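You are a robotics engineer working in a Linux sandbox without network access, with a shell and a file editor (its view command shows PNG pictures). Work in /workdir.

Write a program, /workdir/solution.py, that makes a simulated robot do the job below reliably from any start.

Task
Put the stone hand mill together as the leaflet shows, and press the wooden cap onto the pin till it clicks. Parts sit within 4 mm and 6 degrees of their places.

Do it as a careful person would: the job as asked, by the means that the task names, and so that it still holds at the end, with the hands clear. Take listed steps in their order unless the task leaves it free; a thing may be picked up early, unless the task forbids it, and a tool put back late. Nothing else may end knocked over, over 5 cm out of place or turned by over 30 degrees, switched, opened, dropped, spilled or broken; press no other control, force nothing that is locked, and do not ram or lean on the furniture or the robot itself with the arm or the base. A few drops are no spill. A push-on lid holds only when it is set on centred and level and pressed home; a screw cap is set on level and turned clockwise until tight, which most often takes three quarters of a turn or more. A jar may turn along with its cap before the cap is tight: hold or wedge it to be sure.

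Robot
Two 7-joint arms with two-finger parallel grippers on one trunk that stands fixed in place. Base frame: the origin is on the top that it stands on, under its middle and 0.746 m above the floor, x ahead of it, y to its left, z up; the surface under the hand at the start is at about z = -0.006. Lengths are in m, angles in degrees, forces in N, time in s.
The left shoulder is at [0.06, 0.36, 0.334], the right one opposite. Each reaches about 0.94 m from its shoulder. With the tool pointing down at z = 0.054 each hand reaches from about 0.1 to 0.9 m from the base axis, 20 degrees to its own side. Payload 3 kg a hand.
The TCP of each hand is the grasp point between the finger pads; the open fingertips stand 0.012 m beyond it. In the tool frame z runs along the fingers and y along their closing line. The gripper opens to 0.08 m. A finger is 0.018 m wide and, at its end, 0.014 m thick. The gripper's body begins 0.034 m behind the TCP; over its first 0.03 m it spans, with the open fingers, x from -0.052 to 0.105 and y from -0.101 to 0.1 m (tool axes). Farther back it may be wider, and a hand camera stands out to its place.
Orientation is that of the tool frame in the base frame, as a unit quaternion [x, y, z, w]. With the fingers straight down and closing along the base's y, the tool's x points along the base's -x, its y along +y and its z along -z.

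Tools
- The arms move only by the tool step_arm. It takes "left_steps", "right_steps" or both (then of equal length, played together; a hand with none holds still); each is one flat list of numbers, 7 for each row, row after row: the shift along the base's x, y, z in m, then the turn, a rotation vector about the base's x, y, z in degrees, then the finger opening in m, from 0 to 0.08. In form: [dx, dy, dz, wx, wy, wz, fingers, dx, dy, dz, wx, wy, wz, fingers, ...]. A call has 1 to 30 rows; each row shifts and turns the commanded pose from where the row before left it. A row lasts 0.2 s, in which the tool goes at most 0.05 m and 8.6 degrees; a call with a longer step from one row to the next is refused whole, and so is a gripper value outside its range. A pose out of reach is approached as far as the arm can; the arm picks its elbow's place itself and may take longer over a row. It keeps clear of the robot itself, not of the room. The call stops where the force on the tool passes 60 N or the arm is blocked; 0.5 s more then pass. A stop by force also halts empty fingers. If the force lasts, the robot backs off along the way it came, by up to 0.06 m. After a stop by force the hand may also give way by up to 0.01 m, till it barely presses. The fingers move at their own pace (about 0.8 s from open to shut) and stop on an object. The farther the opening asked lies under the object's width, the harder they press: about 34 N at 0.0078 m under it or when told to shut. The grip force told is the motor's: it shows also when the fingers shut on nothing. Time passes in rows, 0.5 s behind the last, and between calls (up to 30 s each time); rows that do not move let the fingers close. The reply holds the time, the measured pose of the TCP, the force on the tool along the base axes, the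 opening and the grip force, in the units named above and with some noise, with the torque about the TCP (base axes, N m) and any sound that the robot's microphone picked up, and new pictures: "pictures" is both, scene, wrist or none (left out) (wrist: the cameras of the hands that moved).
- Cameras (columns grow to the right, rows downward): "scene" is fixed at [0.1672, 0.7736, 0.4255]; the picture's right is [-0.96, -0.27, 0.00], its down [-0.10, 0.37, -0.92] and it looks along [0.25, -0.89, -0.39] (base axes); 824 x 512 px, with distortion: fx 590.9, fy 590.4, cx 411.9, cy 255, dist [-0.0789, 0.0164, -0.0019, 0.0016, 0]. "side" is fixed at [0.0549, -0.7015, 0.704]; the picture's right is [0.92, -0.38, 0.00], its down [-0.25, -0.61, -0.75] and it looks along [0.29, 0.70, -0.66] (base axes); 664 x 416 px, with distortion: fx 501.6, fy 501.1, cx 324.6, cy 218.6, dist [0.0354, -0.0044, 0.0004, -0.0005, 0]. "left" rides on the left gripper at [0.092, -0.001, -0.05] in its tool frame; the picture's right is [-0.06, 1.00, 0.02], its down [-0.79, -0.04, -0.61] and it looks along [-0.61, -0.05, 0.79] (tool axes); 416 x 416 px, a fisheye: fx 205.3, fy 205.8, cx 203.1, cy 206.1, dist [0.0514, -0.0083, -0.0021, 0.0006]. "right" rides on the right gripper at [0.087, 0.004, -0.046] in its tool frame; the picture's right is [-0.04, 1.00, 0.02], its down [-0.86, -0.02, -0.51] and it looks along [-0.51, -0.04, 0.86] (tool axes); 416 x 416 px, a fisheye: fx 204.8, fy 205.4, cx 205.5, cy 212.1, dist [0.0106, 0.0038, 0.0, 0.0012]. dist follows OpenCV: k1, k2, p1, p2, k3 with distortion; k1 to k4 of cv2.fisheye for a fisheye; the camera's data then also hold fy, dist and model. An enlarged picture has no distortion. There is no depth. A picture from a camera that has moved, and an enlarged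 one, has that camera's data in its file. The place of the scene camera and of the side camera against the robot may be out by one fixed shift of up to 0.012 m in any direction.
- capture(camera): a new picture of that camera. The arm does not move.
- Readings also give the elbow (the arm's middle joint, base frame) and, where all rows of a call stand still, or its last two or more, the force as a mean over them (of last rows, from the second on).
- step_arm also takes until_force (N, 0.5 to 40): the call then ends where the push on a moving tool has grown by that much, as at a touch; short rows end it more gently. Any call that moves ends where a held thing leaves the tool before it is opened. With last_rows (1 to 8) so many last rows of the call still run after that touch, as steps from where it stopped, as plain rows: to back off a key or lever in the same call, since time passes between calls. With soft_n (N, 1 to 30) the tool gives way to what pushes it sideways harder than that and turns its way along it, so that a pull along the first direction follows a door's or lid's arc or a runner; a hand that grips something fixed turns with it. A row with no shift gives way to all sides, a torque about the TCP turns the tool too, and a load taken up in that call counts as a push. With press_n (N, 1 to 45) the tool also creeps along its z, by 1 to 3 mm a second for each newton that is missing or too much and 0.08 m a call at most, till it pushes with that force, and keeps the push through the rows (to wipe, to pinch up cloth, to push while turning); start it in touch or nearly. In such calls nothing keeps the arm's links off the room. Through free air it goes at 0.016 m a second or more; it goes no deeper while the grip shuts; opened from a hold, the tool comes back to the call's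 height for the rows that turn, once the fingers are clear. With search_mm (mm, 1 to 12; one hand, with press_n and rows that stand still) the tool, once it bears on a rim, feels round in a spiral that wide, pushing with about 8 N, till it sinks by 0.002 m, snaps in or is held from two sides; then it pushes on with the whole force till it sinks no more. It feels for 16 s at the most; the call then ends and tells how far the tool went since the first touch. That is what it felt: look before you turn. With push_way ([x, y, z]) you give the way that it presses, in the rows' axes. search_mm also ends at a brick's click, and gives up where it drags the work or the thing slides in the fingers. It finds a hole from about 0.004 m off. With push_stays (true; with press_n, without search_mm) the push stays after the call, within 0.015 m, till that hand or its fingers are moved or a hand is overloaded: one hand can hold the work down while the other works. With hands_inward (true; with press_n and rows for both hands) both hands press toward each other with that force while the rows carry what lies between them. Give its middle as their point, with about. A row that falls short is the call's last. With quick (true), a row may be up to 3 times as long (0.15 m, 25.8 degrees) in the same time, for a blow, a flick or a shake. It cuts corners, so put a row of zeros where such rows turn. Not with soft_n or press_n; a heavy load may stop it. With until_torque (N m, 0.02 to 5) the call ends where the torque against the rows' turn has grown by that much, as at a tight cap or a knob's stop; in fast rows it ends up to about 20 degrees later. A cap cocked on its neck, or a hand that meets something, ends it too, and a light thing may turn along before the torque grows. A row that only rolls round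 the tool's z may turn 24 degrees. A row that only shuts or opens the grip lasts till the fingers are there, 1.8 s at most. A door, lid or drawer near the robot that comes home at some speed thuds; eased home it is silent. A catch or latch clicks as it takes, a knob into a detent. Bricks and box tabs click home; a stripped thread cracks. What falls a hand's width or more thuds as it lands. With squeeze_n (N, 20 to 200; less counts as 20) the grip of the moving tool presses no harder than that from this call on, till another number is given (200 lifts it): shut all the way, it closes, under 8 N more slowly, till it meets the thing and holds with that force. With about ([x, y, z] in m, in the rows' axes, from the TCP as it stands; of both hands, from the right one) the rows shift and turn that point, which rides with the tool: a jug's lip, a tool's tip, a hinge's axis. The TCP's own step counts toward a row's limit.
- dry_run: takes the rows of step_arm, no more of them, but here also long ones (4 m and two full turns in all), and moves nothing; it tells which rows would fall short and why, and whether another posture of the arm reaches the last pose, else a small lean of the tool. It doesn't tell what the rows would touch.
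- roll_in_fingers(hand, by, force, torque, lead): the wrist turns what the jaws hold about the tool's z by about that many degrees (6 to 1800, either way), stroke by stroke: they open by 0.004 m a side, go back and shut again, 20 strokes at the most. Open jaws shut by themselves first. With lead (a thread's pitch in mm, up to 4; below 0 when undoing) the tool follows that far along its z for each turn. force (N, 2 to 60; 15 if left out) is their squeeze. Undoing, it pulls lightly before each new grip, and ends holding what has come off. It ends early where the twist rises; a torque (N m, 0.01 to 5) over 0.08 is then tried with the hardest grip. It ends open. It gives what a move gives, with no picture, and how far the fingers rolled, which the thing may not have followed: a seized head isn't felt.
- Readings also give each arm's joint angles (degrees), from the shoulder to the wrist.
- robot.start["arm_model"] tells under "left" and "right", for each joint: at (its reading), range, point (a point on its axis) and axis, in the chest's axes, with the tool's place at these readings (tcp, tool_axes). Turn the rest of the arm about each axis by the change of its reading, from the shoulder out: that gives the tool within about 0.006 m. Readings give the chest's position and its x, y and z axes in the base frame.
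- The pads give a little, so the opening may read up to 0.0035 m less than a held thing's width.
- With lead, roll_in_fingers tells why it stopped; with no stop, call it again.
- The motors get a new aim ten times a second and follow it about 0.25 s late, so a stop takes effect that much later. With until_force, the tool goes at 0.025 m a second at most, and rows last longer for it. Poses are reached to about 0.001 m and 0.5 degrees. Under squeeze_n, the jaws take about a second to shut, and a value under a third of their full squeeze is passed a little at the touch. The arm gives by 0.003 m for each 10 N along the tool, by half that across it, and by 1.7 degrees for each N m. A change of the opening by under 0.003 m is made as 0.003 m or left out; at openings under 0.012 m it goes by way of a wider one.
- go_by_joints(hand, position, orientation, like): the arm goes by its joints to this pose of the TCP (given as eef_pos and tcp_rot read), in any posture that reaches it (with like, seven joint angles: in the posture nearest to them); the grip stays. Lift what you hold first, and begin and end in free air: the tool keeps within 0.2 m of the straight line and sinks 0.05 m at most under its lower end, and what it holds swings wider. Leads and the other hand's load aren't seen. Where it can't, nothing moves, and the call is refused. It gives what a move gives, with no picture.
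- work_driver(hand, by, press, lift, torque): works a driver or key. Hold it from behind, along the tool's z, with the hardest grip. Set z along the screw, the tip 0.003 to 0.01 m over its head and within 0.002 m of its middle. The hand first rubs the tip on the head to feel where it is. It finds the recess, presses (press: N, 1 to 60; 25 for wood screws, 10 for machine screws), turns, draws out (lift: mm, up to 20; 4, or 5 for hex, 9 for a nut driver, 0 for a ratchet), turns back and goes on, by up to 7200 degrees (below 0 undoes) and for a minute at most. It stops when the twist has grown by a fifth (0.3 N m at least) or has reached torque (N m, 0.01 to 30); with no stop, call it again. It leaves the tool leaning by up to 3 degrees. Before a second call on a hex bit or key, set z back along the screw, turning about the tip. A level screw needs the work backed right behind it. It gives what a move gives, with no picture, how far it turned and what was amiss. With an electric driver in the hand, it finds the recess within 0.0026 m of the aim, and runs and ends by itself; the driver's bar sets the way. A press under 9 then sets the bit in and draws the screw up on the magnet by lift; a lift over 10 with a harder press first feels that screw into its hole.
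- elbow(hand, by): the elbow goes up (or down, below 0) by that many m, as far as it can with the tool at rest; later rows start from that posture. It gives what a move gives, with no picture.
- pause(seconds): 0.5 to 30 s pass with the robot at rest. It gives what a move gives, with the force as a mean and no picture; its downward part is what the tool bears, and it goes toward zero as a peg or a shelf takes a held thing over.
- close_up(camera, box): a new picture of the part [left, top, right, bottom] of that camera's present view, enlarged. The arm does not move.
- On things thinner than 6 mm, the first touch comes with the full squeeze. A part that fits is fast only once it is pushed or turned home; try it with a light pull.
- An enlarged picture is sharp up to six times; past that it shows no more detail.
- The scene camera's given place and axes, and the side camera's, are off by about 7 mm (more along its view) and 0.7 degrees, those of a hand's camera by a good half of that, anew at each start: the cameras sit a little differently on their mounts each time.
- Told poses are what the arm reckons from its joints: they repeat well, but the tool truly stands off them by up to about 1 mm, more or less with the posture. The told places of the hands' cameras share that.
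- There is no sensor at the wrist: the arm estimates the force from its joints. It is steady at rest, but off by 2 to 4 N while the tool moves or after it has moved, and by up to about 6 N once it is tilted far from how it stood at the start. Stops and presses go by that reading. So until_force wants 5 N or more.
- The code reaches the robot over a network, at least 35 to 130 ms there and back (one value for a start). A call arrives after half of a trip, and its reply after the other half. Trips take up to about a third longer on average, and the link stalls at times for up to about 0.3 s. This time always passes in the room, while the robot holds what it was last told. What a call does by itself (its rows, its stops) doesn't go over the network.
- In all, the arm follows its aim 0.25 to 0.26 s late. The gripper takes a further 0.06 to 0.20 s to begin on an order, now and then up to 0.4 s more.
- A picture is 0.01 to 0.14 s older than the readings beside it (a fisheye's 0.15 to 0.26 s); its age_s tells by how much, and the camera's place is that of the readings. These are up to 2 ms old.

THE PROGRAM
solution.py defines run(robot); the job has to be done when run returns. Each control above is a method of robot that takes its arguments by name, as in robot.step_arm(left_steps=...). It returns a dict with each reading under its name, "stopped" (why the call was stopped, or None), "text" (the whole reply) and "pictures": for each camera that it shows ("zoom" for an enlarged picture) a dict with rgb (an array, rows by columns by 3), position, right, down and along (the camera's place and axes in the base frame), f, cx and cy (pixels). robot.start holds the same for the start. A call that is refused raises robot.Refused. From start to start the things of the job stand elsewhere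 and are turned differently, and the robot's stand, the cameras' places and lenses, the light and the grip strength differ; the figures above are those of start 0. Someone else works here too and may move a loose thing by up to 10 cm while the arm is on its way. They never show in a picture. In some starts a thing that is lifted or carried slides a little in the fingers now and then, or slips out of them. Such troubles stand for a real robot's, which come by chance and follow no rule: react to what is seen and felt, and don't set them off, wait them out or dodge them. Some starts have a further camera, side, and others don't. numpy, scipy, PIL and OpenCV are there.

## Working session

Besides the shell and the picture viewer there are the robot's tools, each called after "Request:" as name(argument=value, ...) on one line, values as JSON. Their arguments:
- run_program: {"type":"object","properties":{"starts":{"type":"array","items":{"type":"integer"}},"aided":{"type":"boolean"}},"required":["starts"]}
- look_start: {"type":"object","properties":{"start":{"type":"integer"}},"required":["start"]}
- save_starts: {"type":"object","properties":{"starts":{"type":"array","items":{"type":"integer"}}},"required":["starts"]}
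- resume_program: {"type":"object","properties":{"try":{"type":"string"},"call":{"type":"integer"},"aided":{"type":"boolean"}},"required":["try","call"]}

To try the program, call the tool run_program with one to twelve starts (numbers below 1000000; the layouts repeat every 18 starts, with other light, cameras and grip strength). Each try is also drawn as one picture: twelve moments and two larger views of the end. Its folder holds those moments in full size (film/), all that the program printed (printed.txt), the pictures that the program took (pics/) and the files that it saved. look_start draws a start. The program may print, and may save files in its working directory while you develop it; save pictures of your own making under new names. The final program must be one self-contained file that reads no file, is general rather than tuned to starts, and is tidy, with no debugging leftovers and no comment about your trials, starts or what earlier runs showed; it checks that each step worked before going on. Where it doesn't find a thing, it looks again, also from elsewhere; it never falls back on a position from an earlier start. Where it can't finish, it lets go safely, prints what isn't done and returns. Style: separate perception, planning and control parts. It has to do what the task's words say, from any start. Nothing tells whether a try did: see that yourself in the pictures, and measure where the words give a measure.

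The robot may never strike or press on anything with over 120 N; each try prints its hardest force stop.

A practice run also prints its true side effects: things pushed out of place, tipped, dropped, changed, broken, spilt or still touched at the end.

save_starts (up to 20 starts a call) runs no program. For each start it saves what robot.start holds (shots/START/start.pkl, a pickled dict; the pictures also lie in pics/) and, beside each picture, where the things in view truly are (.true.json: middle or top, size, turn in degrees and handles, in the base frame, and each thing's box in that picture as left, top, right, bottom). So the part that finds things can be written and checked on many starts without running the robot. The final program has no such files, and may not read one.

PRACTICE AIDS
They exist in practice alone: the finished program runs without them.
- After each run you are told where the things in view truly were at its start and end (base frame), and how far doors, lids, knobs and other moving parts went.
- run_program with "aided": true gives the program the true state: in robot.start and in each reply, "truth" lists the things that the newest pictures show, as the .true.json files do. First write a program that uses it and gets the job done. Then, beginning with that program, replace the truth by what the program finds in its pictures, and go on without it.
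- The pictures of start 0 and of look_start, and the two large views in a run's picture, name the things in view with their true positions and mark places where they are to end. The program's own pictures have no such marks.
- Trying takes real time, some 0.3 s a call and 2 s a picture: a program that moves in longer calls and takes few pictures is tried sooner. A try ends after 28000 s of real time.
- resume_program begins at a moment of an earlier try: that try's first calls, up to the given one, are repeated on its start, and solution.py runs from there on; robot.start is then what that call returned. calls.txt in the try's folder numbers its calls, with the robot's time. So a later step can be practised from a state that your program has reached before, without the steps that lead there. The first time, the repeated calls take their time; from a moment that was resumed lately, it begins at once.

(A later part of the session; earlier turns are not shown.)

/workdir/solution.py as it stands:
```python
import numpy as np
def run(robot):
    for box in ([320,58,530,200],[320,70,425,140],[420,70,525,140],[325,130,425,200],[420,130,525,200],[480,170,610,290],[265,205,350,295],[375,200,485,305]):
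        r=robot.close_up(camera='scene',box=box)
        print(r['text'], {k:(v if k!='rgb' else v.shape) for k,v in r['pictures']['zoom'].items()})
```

```bash
cd /workdir; ls -R runs | head -50; cat > tools_truth.py <<'EOF'
import json,glob
def truth(i):
    d={}
    for f in glob.glob(f'/workdir/shots/{i}/pics/*.true.json'):
        for t in json.load(open(f))['things']: d[t['name']]=t
    return d
EOF
python3 -c "
from tools_truth import truth
import pickle
for n in ['wooden bridge','wooden mill handle','wooden pin cap','upper millstone']:
    print(n)
    for i in [0,18,36,1,19,37,5,23,10,28]:
        t=truth(i).get(n)
        if t: print('  ',i,t['centre'],t['size'],t['yaw'],t['tilt'],t['foot_top_z'])
for i in range(18,38):
    s=pickle.load(open(f'shots/{i}/start.pkl','rb')); print(i,s['pictures']['scene']['position'],s['pictures']['side']['position'] if 'side' in s['pictures'] else None, s['left_eef_pos'])
"
python3 -c "
import glob,numpy as np
from PIL import Image
fs=sorted(glob.glob('runs/002_start5/pics/*zoom*.png')); print(fs)
ims=[np.array(Image.open(f).convert('RGB')) for f in fs]
Image.fromarray(np.vstack([np.hstack(ims[1:3]),np.hstack(ims[3:5])])).save('tmp/a.png')
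Image.fromarray(np.vstack([np.hstack(ims[5:7]),np.hstack([ims[7],ims[0]])])).save('tmp/b.png')
"
```

```text
runs:
002_start5

runs/002_start5:
calls.txt
film
film.png
pics
printed.txt
solution.py

runs/002_start5/film:
00_0s.png
01_0s.png
02_0s.png
03_0s.png
04_0s.png
05_0s.png
06_1s.png
07_1s.png
08_1s.png
09_1s.png
10_1s.png
11_1s.png

runs/002_start5/pics:
000_left.json
000_left.png
000_right.json
000_right.png
000_scene.json
000_scene.png
000_side.json
000_side.png
001_zoom.json
001_zoom.png
002_zoom.json
002_zoom.png
003_zoom.json
003_zoom.png
004_zoom.json
004_zoom.png
005_zoom.json
005_zoom.png
006_zoom.json
006_zoom.png
007_zoom.json
007_zoom.png
008_zoom.json
008_zoom.png
wooden bridge
   0 [0.407, -0.369, 0.003] [0.082, 0.02, 0.018] -65.0 0 [-0.006, 0.012]
   18 [0.407, -0.369, 0.003] [0.082, 0.02, 0.018] -65.0 0 [-0.006, 0.012]
   36 [0.407, -0.369, 0.003] [0.082, 0.02, 0.018] -65.0 0 [-0.006, 0.012]
   1 [0.427, -0.206, 0.014] [0.083, 0.02, 0.018] -144.0 8 [-0.001, 0.028]
   19 [0.427, -0.207, 0.014] [0.083, 0.02, 0.018] -144.0 8 [-0.001, 0.028]
   37 [0.427, -0.206, 0.014] [0.083, 0.02, 0.018] -145.0 8 [-0.001, 0.028]
   5 [0.407, -0.352, 0.008] [0.089, 0.021, 0.019] -93.0 90 [-0.003, 0.018]
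   23 [0.41, -0.349, 0.008] [0.089, 0.021, 0.019] -89.0 90 [-0.003, 0.018]
   10 [0.316, -0.463, 0.006] [0.085, 0.021, 0.018] -32.0 0 [-0.004, 0.015]
   28 [0.316, -0.463, 0.006] [0.085, 0.021, 0.018] -32.0 0 [-0.004, 0.015]
wooden mill handle
   0 [0.267, -0.362, 0.039] [0.026, 0.026, 0.09] 145.0 0 [-0.006, 0.085]
   18 [0.267, -0.362, 0.039] [0.026, 0.026, 0.09] 145.0 0 [-0.006, 0.085]
   36 [0.267, -0.362, 0.039] [0.026, 0.026, 0.09] 145.0 0 [-0.006, 0.085]
   1 [0.25, -0.26, 0.045] [0.027, 0.027, 0.092] -156.0 0 [-0.001, 0.091]
   19 [0.25, -0.26, 0.045] [0.027, 0.027, 0.092] -156.0 0 [-0.001, 0.091]
   37 [0.25, -0.26, 0.045] [0.027, 0.027, 0.092] -156.0 0 [-0.001, 0.091]
   5 [0.42, -0.226, 0.046] [0.029, 0.029, 0.098] 100.0 0 [-0.003, 0.095]
   23 [0.42, -0.226, 0.046] [0.029, 0.029, 0.098] 100.0 0 [-0.003, 0.095]
   10 [0.177, -0.259, 0.009] [0.028, 0.028, 0.095] 81.0 86 [-0.013, 0.03]
   28 [0.167, -0.261, 0.009] [0.028, 0.028, 0.095] 81.0 86 [-0.013, 0.03]
wooden pin cap
   0 [0.423, -0.252, 0.005] [0.026, 0.026, 0.022] -35.0 0 [-0.006, 0.016]
   18 [0.423, -0.252, 0.005] [0.026, 0.026, 0.022] -35.0 0 [-0.006, 0.016]
   36 [0.423, -0.252, 0.005] [0.026, 0.026, 0.022] -35.0 0 [-0.006, 0.016]
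   1 [0.191, -0.253, 0.01] [0.026, 0.026, 0.022] -56.0 0 [-0.001, 0.021]
   19 [0.191, -0.253, 0.01] [0.026, 0.026, 0.022] -56.0 0 [-0.001, 0.021]
   37 [0.191, -0.253, 0.01] [0.026, 0.026, 0.022] -56.0 0 [-0.001, 0.021]
   5 [0.345, -0.364, 0.009] [0.028, 0.028, 0.023] -66.0 0 [-0.003, 0.02]
   23 [0.345, -0.364, 0.009] [0.028, 0.028, 0.023] -66.0 0 [-0.003, 0.02]
   10 [0.387, -0.323, 0.018] [0.027, 0.027, 0.023] -103.0 0 [0.007, 0.029]
   28 [0.387, -0.323, 0.018] [0.027, 0.027, 0.023] -103.0 0 [0.007, 0.029]
upper millstone
   0 [0.307, 0.229, 0.019] [0.136, 0.136, 0.029] 143.0 0 [0.005, 0.034]
   18 [0.307, 0.229, 0.019] [0.136, 0.136, 0.029] 143.0 0 [0.005, 0.034]
   36 [0.307, 0.229, 0.019] [0.136, 0.136, 0.029] 143.0 0 [0.005, 0.034]
   1 [0.339, 0.367, 0.025] [0.138, 0.138, 0.03] -6.0 0 [0.01, 0.04]
   19 [0.339, 0.367, 0.025] [0.138, 0.138, 0.03] -6.0 0 [0.01, 0.04]
   37 [0.339, 0.367, 0.025] [0.138, 0.138, 0.03] -6.0 0 [0.01, 0.04]
   5 [0.249, 0.266, 0.024] [0.148, 0.148, 0.032] 150.0 0 [0.008, 0.04]
   23 [0.248, 0.266, 0.024] [0.148, 0.148, 0.032] 150.0 0 [0.008, 0.04]
   10 [0.358, 0.152, 0.021] [0.143, 0.143, 0.031] -26.0 0 [0.006, 0.037]
   28 [0.358, 0.152, 0.021] [0.143, 0.143, 0.031] -26.0 0 [0.006, 0.037]
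18 [0.2994 0.7761 0.5037] [ 0.0544 -0.0536  1.0304] [0.5994, 0.1467, 0.3108]
19 [0.0985 0.9341 0.3346] [0.1396 1.5123 0.9674] [0.5717, 0.3997, 0.2808]
20 [0.3765 0.9323 0.3875] [0.0278 0.9872 0.974 ] [0.5322, 0.2753, 0.2745]
21 [0.2846 0.7573 0.5039] [ 0.0485 -0.0495  1.0017] [0.5089, 0.2601, 0.3551]
22 [-0.0958  0.002   0.8691] [0.1363 0.8506 0.6198] [0.4342, 0.3369, 0.3518]
23 [0.1862 0.7886 0.4973] [-0.047  -0.1     0.9854] [0.4844, 0.2785, 0.2941]
24 [0.2194 0.7923 0.3623] [-0.0114 -0.6475  0.6819] [0.5817, 0.2252, 0.2693]
25 [-8.550e-02  6.000e-04  8.771e-01] [0.5108 0.9648 0.981 ] [0.5709, 0.3284, 0.2567]
26 [0.4004 0.7841 0.3788] [ 0.0275 -0.7806  0.6119] [0.6248, 0.2317, 0.3416]
27 [0.2096 0.8236 0.3325] [0.0143 0.156  0.9834] [0.4898, 0.2586, 0.2662]
28 [0.1644 0.6816 0.4764] [ 0.0333 -0.7191  0.7528] [0.5522, 0.0894, 0.2996]
29 [0.1623 0.8218 0.3941] [ 0.0253 -0.6476  0.7857] [0.5362, 0.1622, 0.3001]
30 [0.1312 1.1407 0.6383] [-0.0262 -0.6699  0.6269] [0.5794, 0.2907, 0.3505]
31 [0.1607 0.7839 0.4287] [ 0.2422 -0.5844  0.7089] [0.5054, 0.2765, 0.3338]
32 [0.1752 0.8154 0.4127] [0.0678 0.2086 0.9356] [0.4892, 0.3157, 0.2652]
33 [0.2273 0.8925 0.3112] [ 0.1356 -0.6573  0.7669] [0.5381, 0.2987, 0.333]
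34 [0.2342 0.8628 0.3948] [-0.919   2.3524  0.8502] [0.5509, 0.2915, 0.3123]
35 [0.4353 0.8224 0.6636] [-0.119   0.3199  0.6365] [0.5864, -0.0123, 0.2889]
36 [0.1702 1.1056 0.5677] [ 0.0702 -0.712   0.7027] [0.5223, 0.1995, 0.3508]
37 [0.3485 0.9277 0.5237] [-0.025   0.1615  1.0267] [0.4767, 0.3776, 0.3243]
['runs/002_start5/pics/001_zoom.png', 'runs/002_start5/pics/002_zoom.png', 'runs/002_start5/pics/003_zoom.png', 'runs/002_start5/pics/004_zoom.png', 'runs/002_start5/pics/005_zoom.png', 'runs/002_start5/pics/006_zoom.png', 'runs/002_start5/pics/007_zoom.png', 'runs/002_start5/pics/008_zoom.png']
```

View /workdir/tmp/a.png

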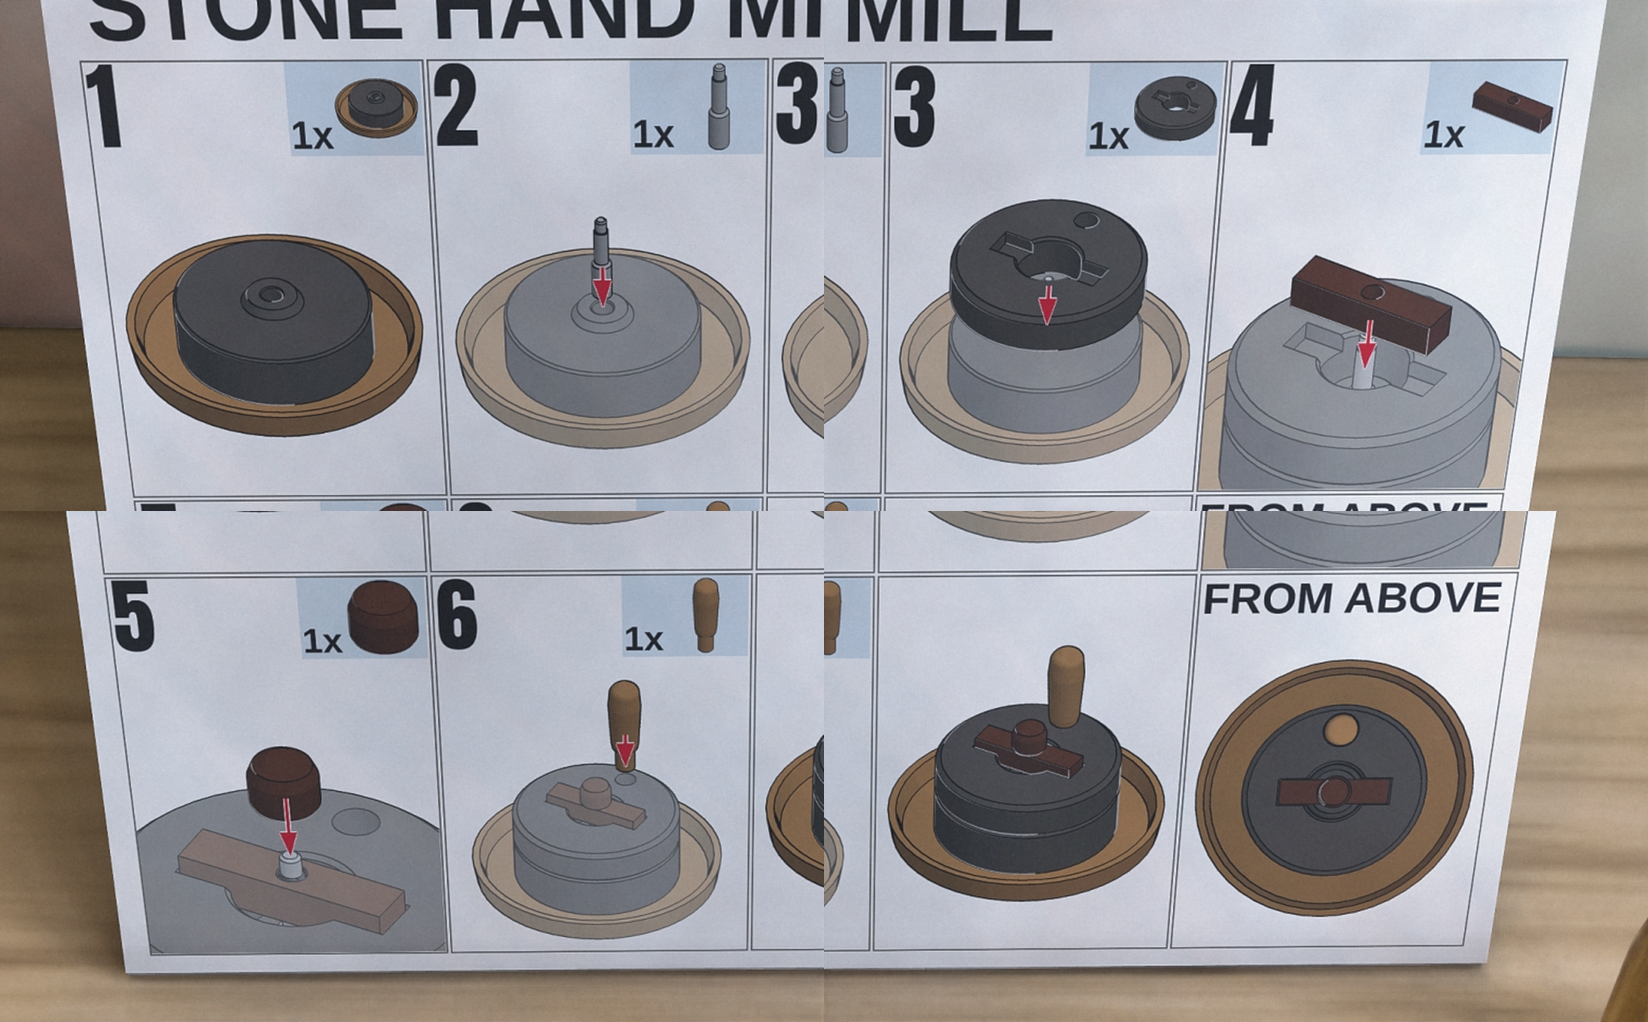

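View /workdir/tmp/b.png

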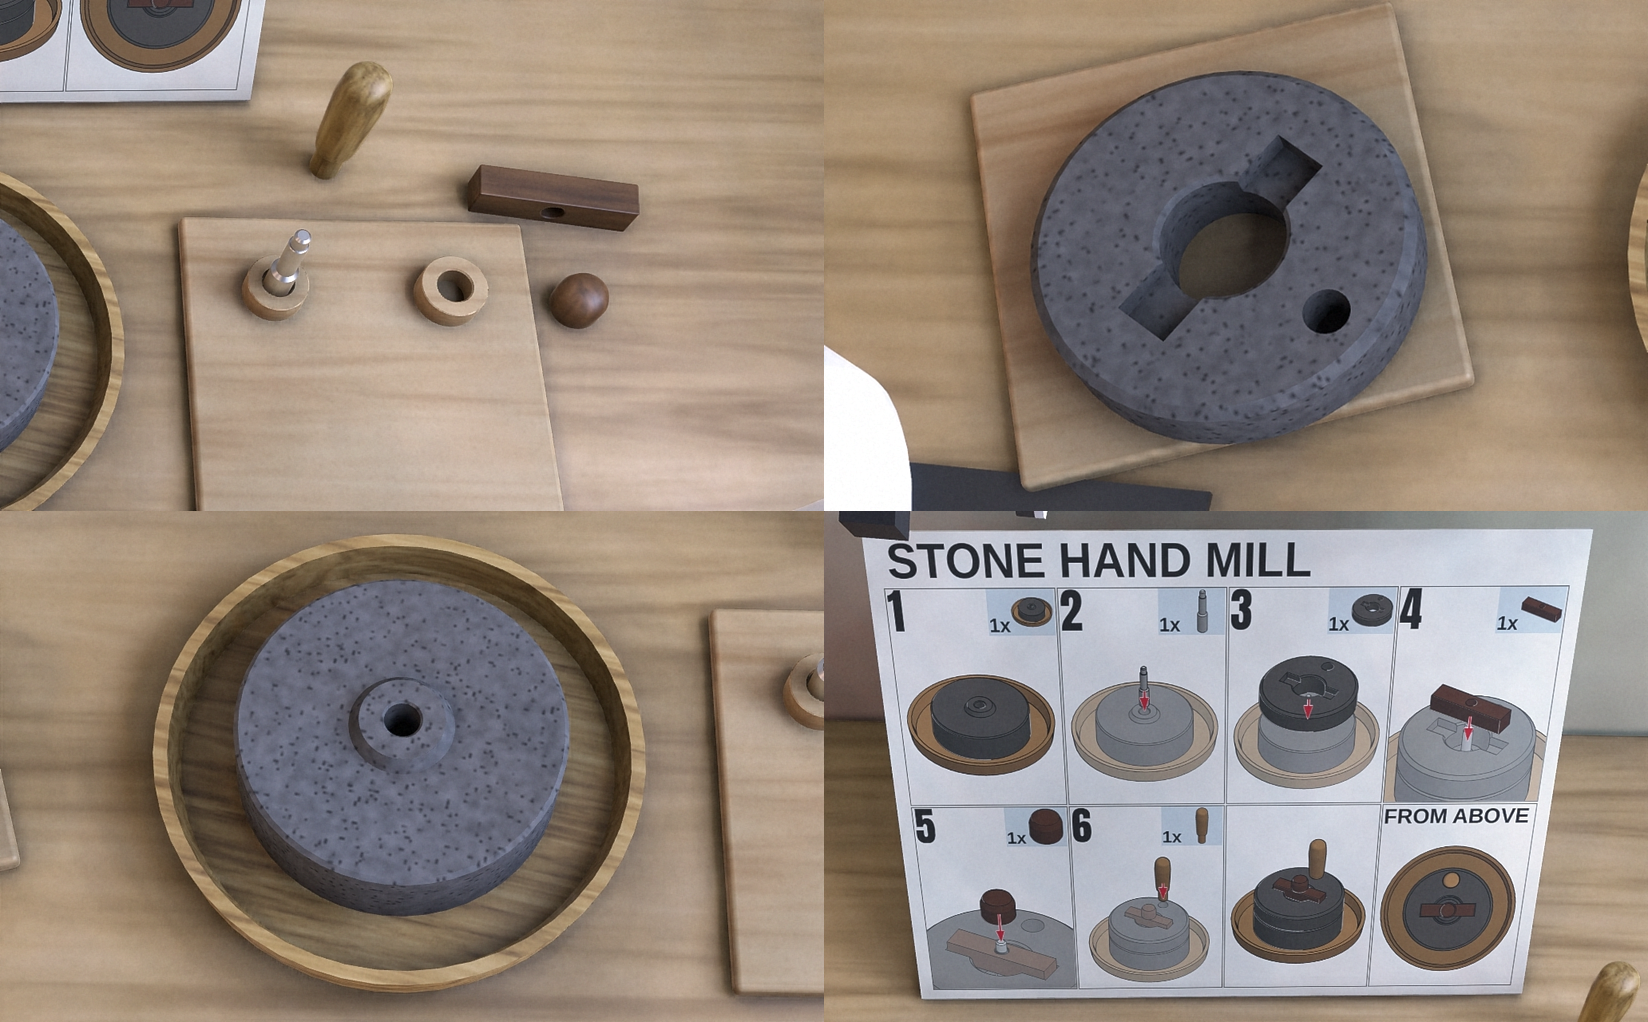

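```bash
cd /workdir; mkdir -p exp; cat > exp/lib0.py <<'EOF'
import numpy as np, pickle, time
from scipy.spatial.transform import Rotation as Rot
DOWN=np.diag([-1.,1,-1])
def rz(d): return Rot.from_euler('z',d,degrees=True).as_matrix()
def ry(d): return Rot.from_euler('y',d,degrees=True).as_matrix()
def rx(d): return Rot.from_euler('x',d,degrees=True).as_matrix()
LOG=[]
class Arm:
    def __init__(s,robot,name):
        s.robot=robot; s.name=name; s.take(robot.start); s.grip=0.08
        p=robot.start['pictures'].get(name) or robot.capture(camera=name)['pictures'][name]
        s.lens=p
        s.cp=s.R.T@(p['position']-s.p); s.cR=s.R.T@np.array([p['right'],p['down'],p['along']]).T
    def take(s,r):
        n=s.name; s.r=r
        s.p=np.array(r[n+'_eef_pos']); s.R=Rot.from_quat(r[n+'_tcp_rot']).as_matrix()
        s.f=np.array(r[n+'_wrist_force']); s.m=np.array(r[n+'_moment']); s.gap=r[n+'_finger_gap']; s.gf=r[n+'_gripper_force']
        return r
    def show(s,tag=''):
        extra=[l for l in s.r['text'].split('\n') if not l.startswith(('left_','right_','chest','clock','truth'))]
        print(tag,s.name,'t',s.r['clock'],'p',s.p,'rot',np.round(Rot.from_matrix(s.R@DOWN.T).as_euler('ZYX',degrees=True),2),'f',s.f,'m',s.m,'gap',s.gap,s.gf,'|',s.r['stopped'],extra)
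    def rows(s,rows,**k):
        return s.take(s.robot.step_arm(**{s.name+'_steps':[float(v) for r in rows for v in r]},**k))
    def move(s,p=None,R=None,step=0.04,hold=1,**k):
        p=s.p if p is None else np.array(p,float); R=s.R if R is None else R
        d=p-s.p; w=Rot.from_matrix(R@s.R.T).as_rotvec(degrees=True)
        n=int(max(1,np.ceil(np.linalg.norm(d)/step),np.ceil(np.linalg.norm(w)/8)))
        rows=[[*d/n,*w/n,s.grip]]*n+[[0]*6+[s.grip]]*hold
        while rows:
            r=s.rows(rows[:30],**k); rows=rows[30:]
            if r['stopped']: break
        return r
    def fingers(s,g,**k):
        s.grip=g; return s.rows([[0]*6+[g]]*2,**k)
    def zoom(s,pt,radius,tag=''):
        c=(s.R@s.cR).T@(np.array(pt)-s.p-s.R@s.cp); L=s.lens
        th=np.arctan2(np.hypot(c[0],c[1]),c[2]); k=L['dist']
        td=th*(1+k[0]*th**2+k[1]*th**4+k[2]*th**6+k[3]*th**8)
        u=L['cx']+L['f']*td*c[0]/np.hypot(c[0],c[1]); v=L['cy']+L['fy']*td*c[1]/np.hypot(c[0],c[1])
        h=L['f']*np.arctan(radius/np.linalg.norm(c))
        box=[int(np.clip(x,0,416)) for x in (u-h,v-h,u+h,v+h)]
        r=s.robot.close_up(camera=s.name,box=box); z=dict(r['pictures']['zoom'])
        z.update(tp=s.p.copy(),tR=s.R.copy(),hand=s.name,tag=tag,box=box,truth=r.get('truth'),gap=s.gap)
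        LOG.append(z); return r
def fixed_zoom(robot,cam,pt,radius,tag=''):
    L=CAMS[cam]; c=np.array([L['right'],L['down'],L['along']])@(np.array(pt)-L['position'])
    u=L['cx']+L['f']*c[0]/c[2]; v=L['cy']+L['f']*c[1]/c[2]; h=L['f']*radius/c[2]
    H,W=L['rgb'].shape[:2]
    r=robot.close_up(camera=cam,box=[int(max(0,u-h)),int(max(0,v-h)),int(min(W,u+h)),int(min(H,v+h))])
    z=dict(r['pictures']['zoom']); z.update(hand=cam,tag=tag,truth=r.get('truth')); LOG.append(z); return r
CAMS={}
def things(r):
    t=r['truth']
    if isinstance(t,dict): t=t.get('things',t)
    return {x['name'].split()[-1]:x for x in t}
def dump(): pickle.dump(LOG,open('log.pkl','wb'))
EOF
cat > exp/e1.py <<'EOF'
def run(robot):
    CAMS.update(robot.start['pictures'])
    print(str(robot.start['truth'])[:600])
    T=things(robot.start)
    R=Arm(robot,'right'); L=Arm(robot,'left')
    try:
        L.move([0.4,0.4,0.33]); L.show()
        base=np.array(T['base']['centre']); base[2]=T['base']['foot_top_z'][1]
        R.move([0.35,-0.2,0.3]); R.show()
        R.move(base+[0.07,0,0.10]); R.show()
        r=R.zoom(base,0.09,'base'); print(r['text'],list(r.keys()),{k:(v if k!='rgb' else v.shape) for k,v in LOG[-1].items() if k!='truth'})
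        r=R.zoom(base,0.03,'base'); print(r['text'],{k:(v if k!='rgb' else v.shape) for k,v in LOG[-1].items() if k!='truth'})
        r=robot.close_up(camera='right',box=[0,0,416,416]); print(r['text'],{k:(v if k!='rgb' else v.shape) for k,v in r['pictures']['zoom'].items()})
        r=robot.capture(camera='right'); print(r['text'],list(r.keys()))
        r=robot.dry_run(right_steps=[-0.2,-0.25,-0.14,0,0,0,0.08]); print(r)
        r=robot.dry_run(right_steps=[0.0,-0.1,0,0,0,0,0.08]); print(r)
        pin=np.array(T['pin']['centre']); top=T['pin']['foot_top_z'][1]
        R.grip=0.04
        R.move([pin[0],pin[1],top+0.06]); R.zoom(pin,0.045,'pin')
        R.move([pin[0],pin[1],top-0.016],step=0.02); R.show(); R.zoom(pin,0.045,'pin')
        R.fingers(0); R.show('closed'); R.zoom(pin,0.045,'pin')
        R.move(R.p+[0,0,0.10],step=0.02); R.show('lift'); R.zoom(R.p-[0,0,0.02],0.04,'pinheld')
        fixed_zoom(robot,'scene',R.p-[0,0,0.0],0.07,'pinheld')
        R.move(base+[0,0,0.058]); R.show('above'); r=R.zoom(base,0.035,'pinabove'); print(things(r).get('pin'))
        R.move(base+[0,0,0.01],step=0.004,until_force=8); R.show('down')
        r=fixed_zoom(robot,'scene',base+[0,0,0.02],0.07,'pinin'); print(things(r).get('pin'))
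        R.rows([[0]*6+[0]]*3,press_n=10,search_mm=4); R.show('search')
        R.fingers(0.04); R.show('open')
        R.move(R.p+[0,0,0.08]); r=fixed_zoom(robot,'scene',base+[0,0,0.02],0.07,'pinin'); print(things(r).get('pin'))
        R.zoom(base+[0,0,0.02],0.04,'pinin')
        R.move([0.35,-0.3,0.3])
        st=np.array(T['millstone']['centre']); st[2]=T['millstone']['foot_top_z'][1]; yaw=T['millstone']['yaw']
        L.move(st+[0.07,0,0.12]); L.zoom(st,0.08,'stone')
        a=yaw-90; d=rz(a)@[1,0,0]; g=(a-90+90)%180-90
        rm=T['millstone']['size'][0]/2*0.65
        L.grip=0.064
        L.move(st+d*rm+[0,0,0.04],rz(g)@DOWN); L.show(); L.zoom(st,0.08,'stone')
        L.move(st+d*rm+[0,0,-0.014],step=0.005,until_force=10); L.show('down')
        L.fingers(0); L.show('closed')
        L.move(L.p+[0,0,0.03],step=0.005); L.show('lift')
        r=fixed_zoom(robot,'scene',st+[0,0,0.03],0.09,'stoneheld'); print(things(r).get('millstone'))
        for i in range(3): L.rows([[0]*7]*3); L.show('still')
        r=fixed_zoom(robot,'scene',st+[0,0,0.03],0.09,'stoneheld'); print(things(r).get('millstone'))
        L.move(L.p+[0,0,0.08],step=0.01); L.show('lift')
        r=fixed_zoom(robot,'scene',st+[0,0,0.1],0.09,'stoneheld'); print(things(r).get('millstone'))
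        L.zoom(st+[0,0,0.11],0.08,'stoneheld')
    finally: dump()
EOF
cat exp/lib0.py exp/e1.py > solution.py
```

```text
(no output)
```

Request:
run_program(starts=[0], aided=true)

```text
start 0: the program ran to its end; ended at 62 s after 43 calls; force stops 0; side effects: mill stone is still touched; picture: runs/004_start0/film.png
truly, at the start (base frame, m): stone mill base middle [0.261, -0.005, 0.023], turned -85.0 degrees; steel pivot pin middle [0.331, -0.197, 0.036], turned 139.0 degrees; upper millstone middle [0.307, 0.229, 0.019], turned 143.0 degrees; wooden bridge middle [0.407, -0.369, 0.003], turned -65.0 degrees; wooden mill handle middle [0.267, -0.362, 0.039], turned 145.0 degrees; wooden pin cap middle [0.423, -0.252, 0.005], turned -35.0 degrees; hand mill leaflet middle [0.569, -0.028, 0.127], turned -86.0 degrees; beech socket board middle [0.289, -0.243, 0.006], turned -87.0 degrees; square beech board middle [0.271, 0.211, -0.001], turned -92.0 degrees
truly, at the end (base frame, m): stone mill base middle [0.261, -0.005, 0.023], turned -85.0 degrees; steel pivot pin middle [0.261, -0.004, 0.06], turned 140.0 degrees; upper millstone middle [0.306, 0.229, 0.13], turned 143.0 degrees; wooden bridge middle [0.407, -0.369, 0.003], turned -65.0 degrees; wooden mill handle middle [0.267, -0.362, 0.039], turned 145.0 degrees; wooden pin cap middle [0.423, -0.252, 0.005], turned -35.0 degrees; square beech board middle [0.271, 0.211, -0.001], turned -92.0 degrees; beech socket board middle [0.289, -0.243, 0.006], turned -87.0 degrees; hand mill leaflet middle [0.569, -0.028, 0.127], turned -86.0 degrees
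's z of: [100.0, -320.0]", 'the right tool went since the first touch: [0.0004, 0.0003, -0.0001]']
open right t 37.8 p [ 0.2621 -0.0043  0.0749] rot [-0.69 -0.11  0.23] f [ 1.2 -0.1  0. ] m [-0.06  0.01 -0.27] gap 0.0398 0.1 | None ["right joints allow a turn about the tool's z of: [50.0, -320.0]"]
{'name': 'steel pivot pin', 'centre': [0.261, -0.004, 0.06], 'size': [0.014, 0.014, 0.064], 'yaw': 140.0, 'tilt': 0, 'foot_top_z': [0.028, 0.092]}
 left t 48.1 p [0.3345 0.2647 0.0745] rot [-36.83  -0.14  -0.07] f [ 1.7  1.6 -1.3] m [-0.07  0.08 -0.02] gap 0.064 0.0 | None ["left joints allow a turn about the tool's z of: [170.0, -190.0]"]
down left t 51.2 p [0.3332 0.2649 0.0191] rot [-36.83  -0.04  -0.11] f [ 0.9  0.2 -0.1] m [ 0.03  0.09 -0.01] gap 0.064 0.0 | None ["left joints allow a turn about the tool's z of: [90.0, -200.0]"]
closed left t 52.9 p [0.3333 0.265  0.0193] rot [-36.47   0.04   0.11] f [1.4 2.8 2.9] m [-1.22 -0.21  0.13] gap 0.0473 33.9 | None ["left joints allow a turn about the tool's z of: [90.0, -200.0]"]
lift left t 55.0 p [0.3332 0.2652 0.05  ] rot [-36.83  -0.18   0.18] f [  0.4   0.9 -11.7] m [ 0.46 -0.28 -0.05] gap 0.0473 34.0 | None ["left joints allow a turn about the tool's z of: [130.0, -190.0]"]
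{'name': 'upper millstone', 'centre': [0.307, 0.229, 0.05], 'size': [0.136, 0.136, 0.029], 'yaw': 143.0, 'tilt': 0, 'foot_top_z': [0.035, 0.065]}
still left t 56.3 p [0.333  0.2651 0.0499] rot [-36.83   0.11  -0.04] f [  0.2   0.6 -11.4] m [ 0.45 -0.29 -0.07] gap 0.0473 33.6 | None ["left joints allow a turn about the tool's z of: [130.0, -190.0]"]
still left t 57.5 p [0.333  0.2652 0.0499] rot [-36.83   0.11  -0.04] f [  0.3   0.6 -11.4] m [ 0.45 -0.29 -0.07] gap 0.0473 34.5 | None ["left joints allow a turn about the tool's z of: [130.0, -190.0]"]
still left t 58.7 p [0.333  0.2651 0.0499] rot [-36.83   0.11  -0.04] f [  0.2   0.6 -11.4] m [ 0.45 -0.29 -0.08] gap 0.0473 34.1 | None ["left joints allow a turn about the tool's z of: [130.0, -190.0]"]
{'name': 'upper millstone', 'centre': [0.306, 0.229, 0.05], 'size': [0.136, 0.136, 0.029], 'yaw': 143.0, 'tilt': 0, 'foot_top_z': [0.035, 0.065]}
lift left t 61.4 p [0.3329 0.2651 0.1301] rot [-36.83   0.11  -0.04] f [  0.7   1.2 -12.2] m [ 0.26 -0.32 -0.07] gap 0.0473 34.4 | None ["left joints allow a turn about the tool's z of: [160.0, -180.0]"]
{'name': 'upper millstone', 'centre': [0.306, 0.229, 0.13], 'size': [0.136, 0.136, 0.029], 'yaw': 143.0, 'tilt': 0, 'foot_top_z': [0.115, 0.145]}
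```

```bash
cd /workdir; ls runs/004_start0; head -c 7500 runs/004_start0/printed.txt | cut -c1-900; cat > mont.py <<'EOF'
import sys,pickle,numpy as np,cv2
def montage(ims,out,cols=4,size=416,labels=None):
    T=[]
    for i,im in enumerate(ims):
        if im.ndim==2: im=np.dstack([im]*3)
        h,w=im.shape[:2]; k=size/max(h,w); im=cv2.resize(im,(int(w*k),int(h*k)),interpolation=cv2.INTER_AREA if k<1 else cv2.INTER_CUBIC)
        t=np.zeros((size,size,3),np.uint8); t[:im.shape[0],:im.shape[1]]=im
        cv2.putText(t,str(labels[i]) if labels else str(i),(3,14),0,0.45,(255,255,0),1); T.append(t)
    while len(T)%cols: T.append(np.zeros_like(T[0]))
    cv2.imwrite(out,np.vstack([np.hstack(T[i:i+cols]) for i in range(0,len(T),cols)])[...,::-1])
if __name__=='__main__':
    L=pickle.load(open(sys.argv[1]+'/log.pkl','rb'))
    idx=eval(sys.argv[2]) if len(sys.argv)>2 else range(len(L))
    montage([L[i]['rgb'] for i in idx],'tmp/m.png',int(sys.argv[3]) if len(sys.argv)>3 else 5,int(sys.argv[4]) if len(sys.argv)>4 else 330,[f"{i} {L[i]['tag']}" for i in idx])
EOF
python3 mont.py runs/004_start0
```

```text
calls.txt
film
film.png
log.pkl
pics
printed.txt
solution.py
[{'name': 'stone mill base', 'centre': [0.261, -0.005, 0.023], 'size': [0.206, 0.206, 0.057], 'yaw': -85.0, 'tilt': 0, 'foot_top_z': [-0.006, 0.051]}, {'name': 'steel pivot pin', 'centre': [0.331, -0.197, 0.036], 'size': [0.014, 0.014, 0.064], 'yaw': 139.0, 'tilt': 0, 'foot_top_z': [0.004, 0.068]}, {'name': 'upper millstone', 'centre': [0.307, 0.229, 0.019], 'size': [0.136, 0.136, 0.029], 'yaw': 143.0, 'tilt': 0, 'foot_top_z': [0.005, 0.034]}, {'name': 'wooden bridge', 'centre': [0.407, -0.369, 0.003], 'size': [0.082, 0.02, 0.018], 'yaw': -65.0, 'tilt': 0, 'foot_top_z': [-0.006, 0.012]}, {'nam
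 left t 2.5 p [0.4    0.3999 0.3296] rot [0. 0. 0.] f [1.4 1.6 0. ] m [-0.04  0.14  0.03] gap 0.08 0.0 | None ["left joints allow a turn about the tool's z of: [260.0, -180.0]"]
 right t 4.3 p [ 0.3501 -0.2003  0.3004] rot [ 0.    0.   -0.11] f [-0.3  0.2  0.1] m [ 0.02 -0.01 -0.09] gap 0.08 0.0 | None ["right joints allow a turn about the tool's z of: [130.0, -290.0]"]
 right t 6.5 p [ 0.3305 -0.0042  0.1506] rot [ 0.    0.   -0.11] f [ 1.7 -1.  -1. ] m [ 0.06  0.15 -0.07] gap 0.08 0.2 | None ["right joints allow a turn about the tool's z of: [60.0, -260.0]"]
1.08 times; it has an f, cx and cy of its own ['stopped', 'text', '1.08 times; it has an f, cx and cy of its own', 'truth', 'pictures'] {'position': array([ 0.2433, -0.0003,  0.1974]), 'right': array([ 0.0387,  0.999 , -0.0232]), 'down': array([ 0.8589, -0.0213,  0.5118]), 'along': array([ 0.5108, -0.0397, -0.8588]), 'f': 220.3, 'cx': 211.6, 'cy': 377.4, 'age_s': 0.212, 'rgb': (416, 416, 3), 'tp': array([ 0.3305, -0.0042,  0.1506]), 'tR': array([[-1.      ,  0.      ,  0.      ],
       [ 0.      ,  0.999998, -0.002   ],
       [-0.      , -0.002   , -0.999998]]), 'hand': 'right', 'tag': 'base', 'box': [92, 13, 316, 238], 'gap': 0.08}
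4.09 times; it has an f, cx and cy of its own {'position': array([ 0.2433, -0.0004,  0.1974]), 'right': array([ 0.0387,  0.999 , -0.0229]), 'down': array([ 0.8588, -0.0215,  0.5118]), 'along': array([ 0.5108, -0.0395, -0.8587]), 'f': 837.6, 'cx': 215.3, 'cy': 602.6, 'age_s': 0.202, 'rgb': (416, 416, 3), 'tp': array([ 0.3305, -0.0042,  0.1506]), 'tR': array([[-1.      ,  0.      ,  0.      ],
       [ 0.      ,  0.999998, -0.002   ],
       [-0.      , -0.002   , -0.999998]]), 'hand': 'right', 'tag': 'base', 'box': [163, 85, 245, 167], 'gap': 0.08}
0.47 times; it has an f, cx and cy of its own {'position': array([ 0.2434, -0.0004,  0.1974]), 'right': array([ 0.0388,  0.999 , -0.0228]), 'down': array([ 0.8588, -0.0217,  0.5119]), 'along': array([ 0.5109, -0.0394, -0.8587]), 'f': 97.0, 'cx': 207.8, 'cy': 207.8, 'age_s': 0.202, 'rgb': (416, 416, 3)}
taken ['stopped', 'text', 'taken', 'truth', 'pictures']
{'stopped': None, 'text': 'right hand would fall short: row 1 (row 1: joint 4 at its end (1 is at the shoulder); short by 0.118 m and 0.0 degrees; no clear posture reaches the last pose from here)', 'right hand would fall short': 'row 1 (row 1: joint 4 at its end (1 is at the shoulder); short by 0.118 m and 0.0 degrees; no clear posture reaches the last pose from here)', 'truth': [{'name': 'stone mill base', 'centre': [0.261, -0.005, 0.023], 'size': [0.206, 0.206, 0.057], 'yaw': -85.0, 'tilt': 0, 'foot_top_z': [-0.006, 0.051]}, {'name': 'steel pivot pin', 'centre': [0.331, -0.197, 0.036], 'size': [0.014, 0.014, 0.064], 'yaw': 139.0, 'tilt': 0, 'foot_top_z': [0.004, 0.068]}, {'name': 'upper millstone', 'centre': [0.307, 0.229, 0.019], 'size': [0.136, 0.136, 0.029], 'yaw': 143.0, 'tilt': 0, 'foot_top_z': [0.005, 0.034]}, {'name': 'wooden bridge', 'centre': [0.407, -0.369, 0.003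], 'size': [
{'stopped': None, 'text': 'every row is in reach', 'every row is in reach': '', 'truth': [{'name': 'stone mill base', 'centre': [0.261, -0.005, 0.023], 'size': [0.206, 0.206, 0.057], 'yaw': -85.0, 'tilt': 0, 'foot_top_z': [-0.006, 0.051]}, {'name': 'steel pivot pin', 'centre': [0.331, -0.197, 0.036], 'size': [0.014, 0.014, 0.064], 'yaw': 139.0, 'tilt': 0, 'foot_top_z': [0.004, 0.068]}, {'name': 'upper millstone', 'centre': [0.307, 0.229, 0.019], 'size': [0.136, 0.136, 0.029], 'yaw': 143.0, 'tilt': 0, 'foot_top_z': [0.005, 0.034]}, {'name': 'wooden bridge', 'centre': [0.407, -0.369, 0.003], 'size': [0.082, 0.02, 0.018], 'yaw': -65.0, 'tilt': 0, 'foot_top_z': [-0.006, 0.012]}, {'name': 'wooden mill handle', 'centre': [0.267, -0.362, 0.039], 'size': [0.026, 0.026, 0.09], 'yaw': 145.0, 'tilt': 0, 'foot_top_z': [-0.006, 0.085]}, {'name': 'wooden pin cap', 'centre': [0.423, -0.252, 0.005], 'si
 right t 10.6 p [ 0.3314 -0.1967  0.0517] rot [0.11 0.   0.  ] f [ 0.4  1.3 -0.1] m [-0.29 -0.02 -0.01] gap 0.04 0.2 | None ["right joints allow a turn about the tool's z of: [140.0, -290.0]"]
closed right t 12.0 p [ 0.3314 -0.1968  0.0516] rot [0.11 0.   0.  ] f [ 0.4  1.3 -0.2] m [-0.3  -0.02 -0.02] gap 0.0097 34.3 | None ["right joints allow a turn about the tool's z of: [140.0, -290.0]"]
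lift right t 13.9 p [ 0.3315 -0.1969  0.1519] rot [0. 0. 0.] f [ 0.9 -1.4 -2.1] m [ 0.13  0.1  -0.11] gap 0.0097 34.3 | None ["right joints allow a turn about the tool's z of: [130.0, -280.0]"]
above right t 16.1 p [ 0.2606 -0.0047  0.1085] rot [ 0.11 -0.    0.11] f [2.2 0.6 1.4] m [-0.1   0.1  -0.03] gap 0.0097 34.3 | None ["right joints allow a turn about the tool's z of: [50.0, -320.0]"]
{'name': 'steel pivot pin', 'centre': [0.26, -0.005, 0.093], 'size': [0.014, 0.014, 0.064], 'yaw': 139.0, 'tilt': 0, 'foot_top_z': [0.061, 0.125]}
down right t 18.9 p [ 0.2612 -0.0049  0.0751] rot [0.11 0.   0.  ] f [ 0.3 -0.1  0.2] m [-0.13  0.05 -0.04] gap 0.0097 34.1 | stopped in row 10 (right hand): the force on the tool changed by as much as was asked; the commanded pose now lies on the row's line, as far along as the tool got ["right joints allow a turn about the tool's z of: [50.0, -320.0]", "stopped in row 10 (right hand): the force on the tool changed by as much as was asked; the commanded pose now lies on the row's line, as far along as the tool got"]
{'name': 'steel pivot pin', 'centre': [0.261, -0.005, 0.06], 'size': [0.014, 0.014, 0.064], 'yaw': 139.0, 't
```

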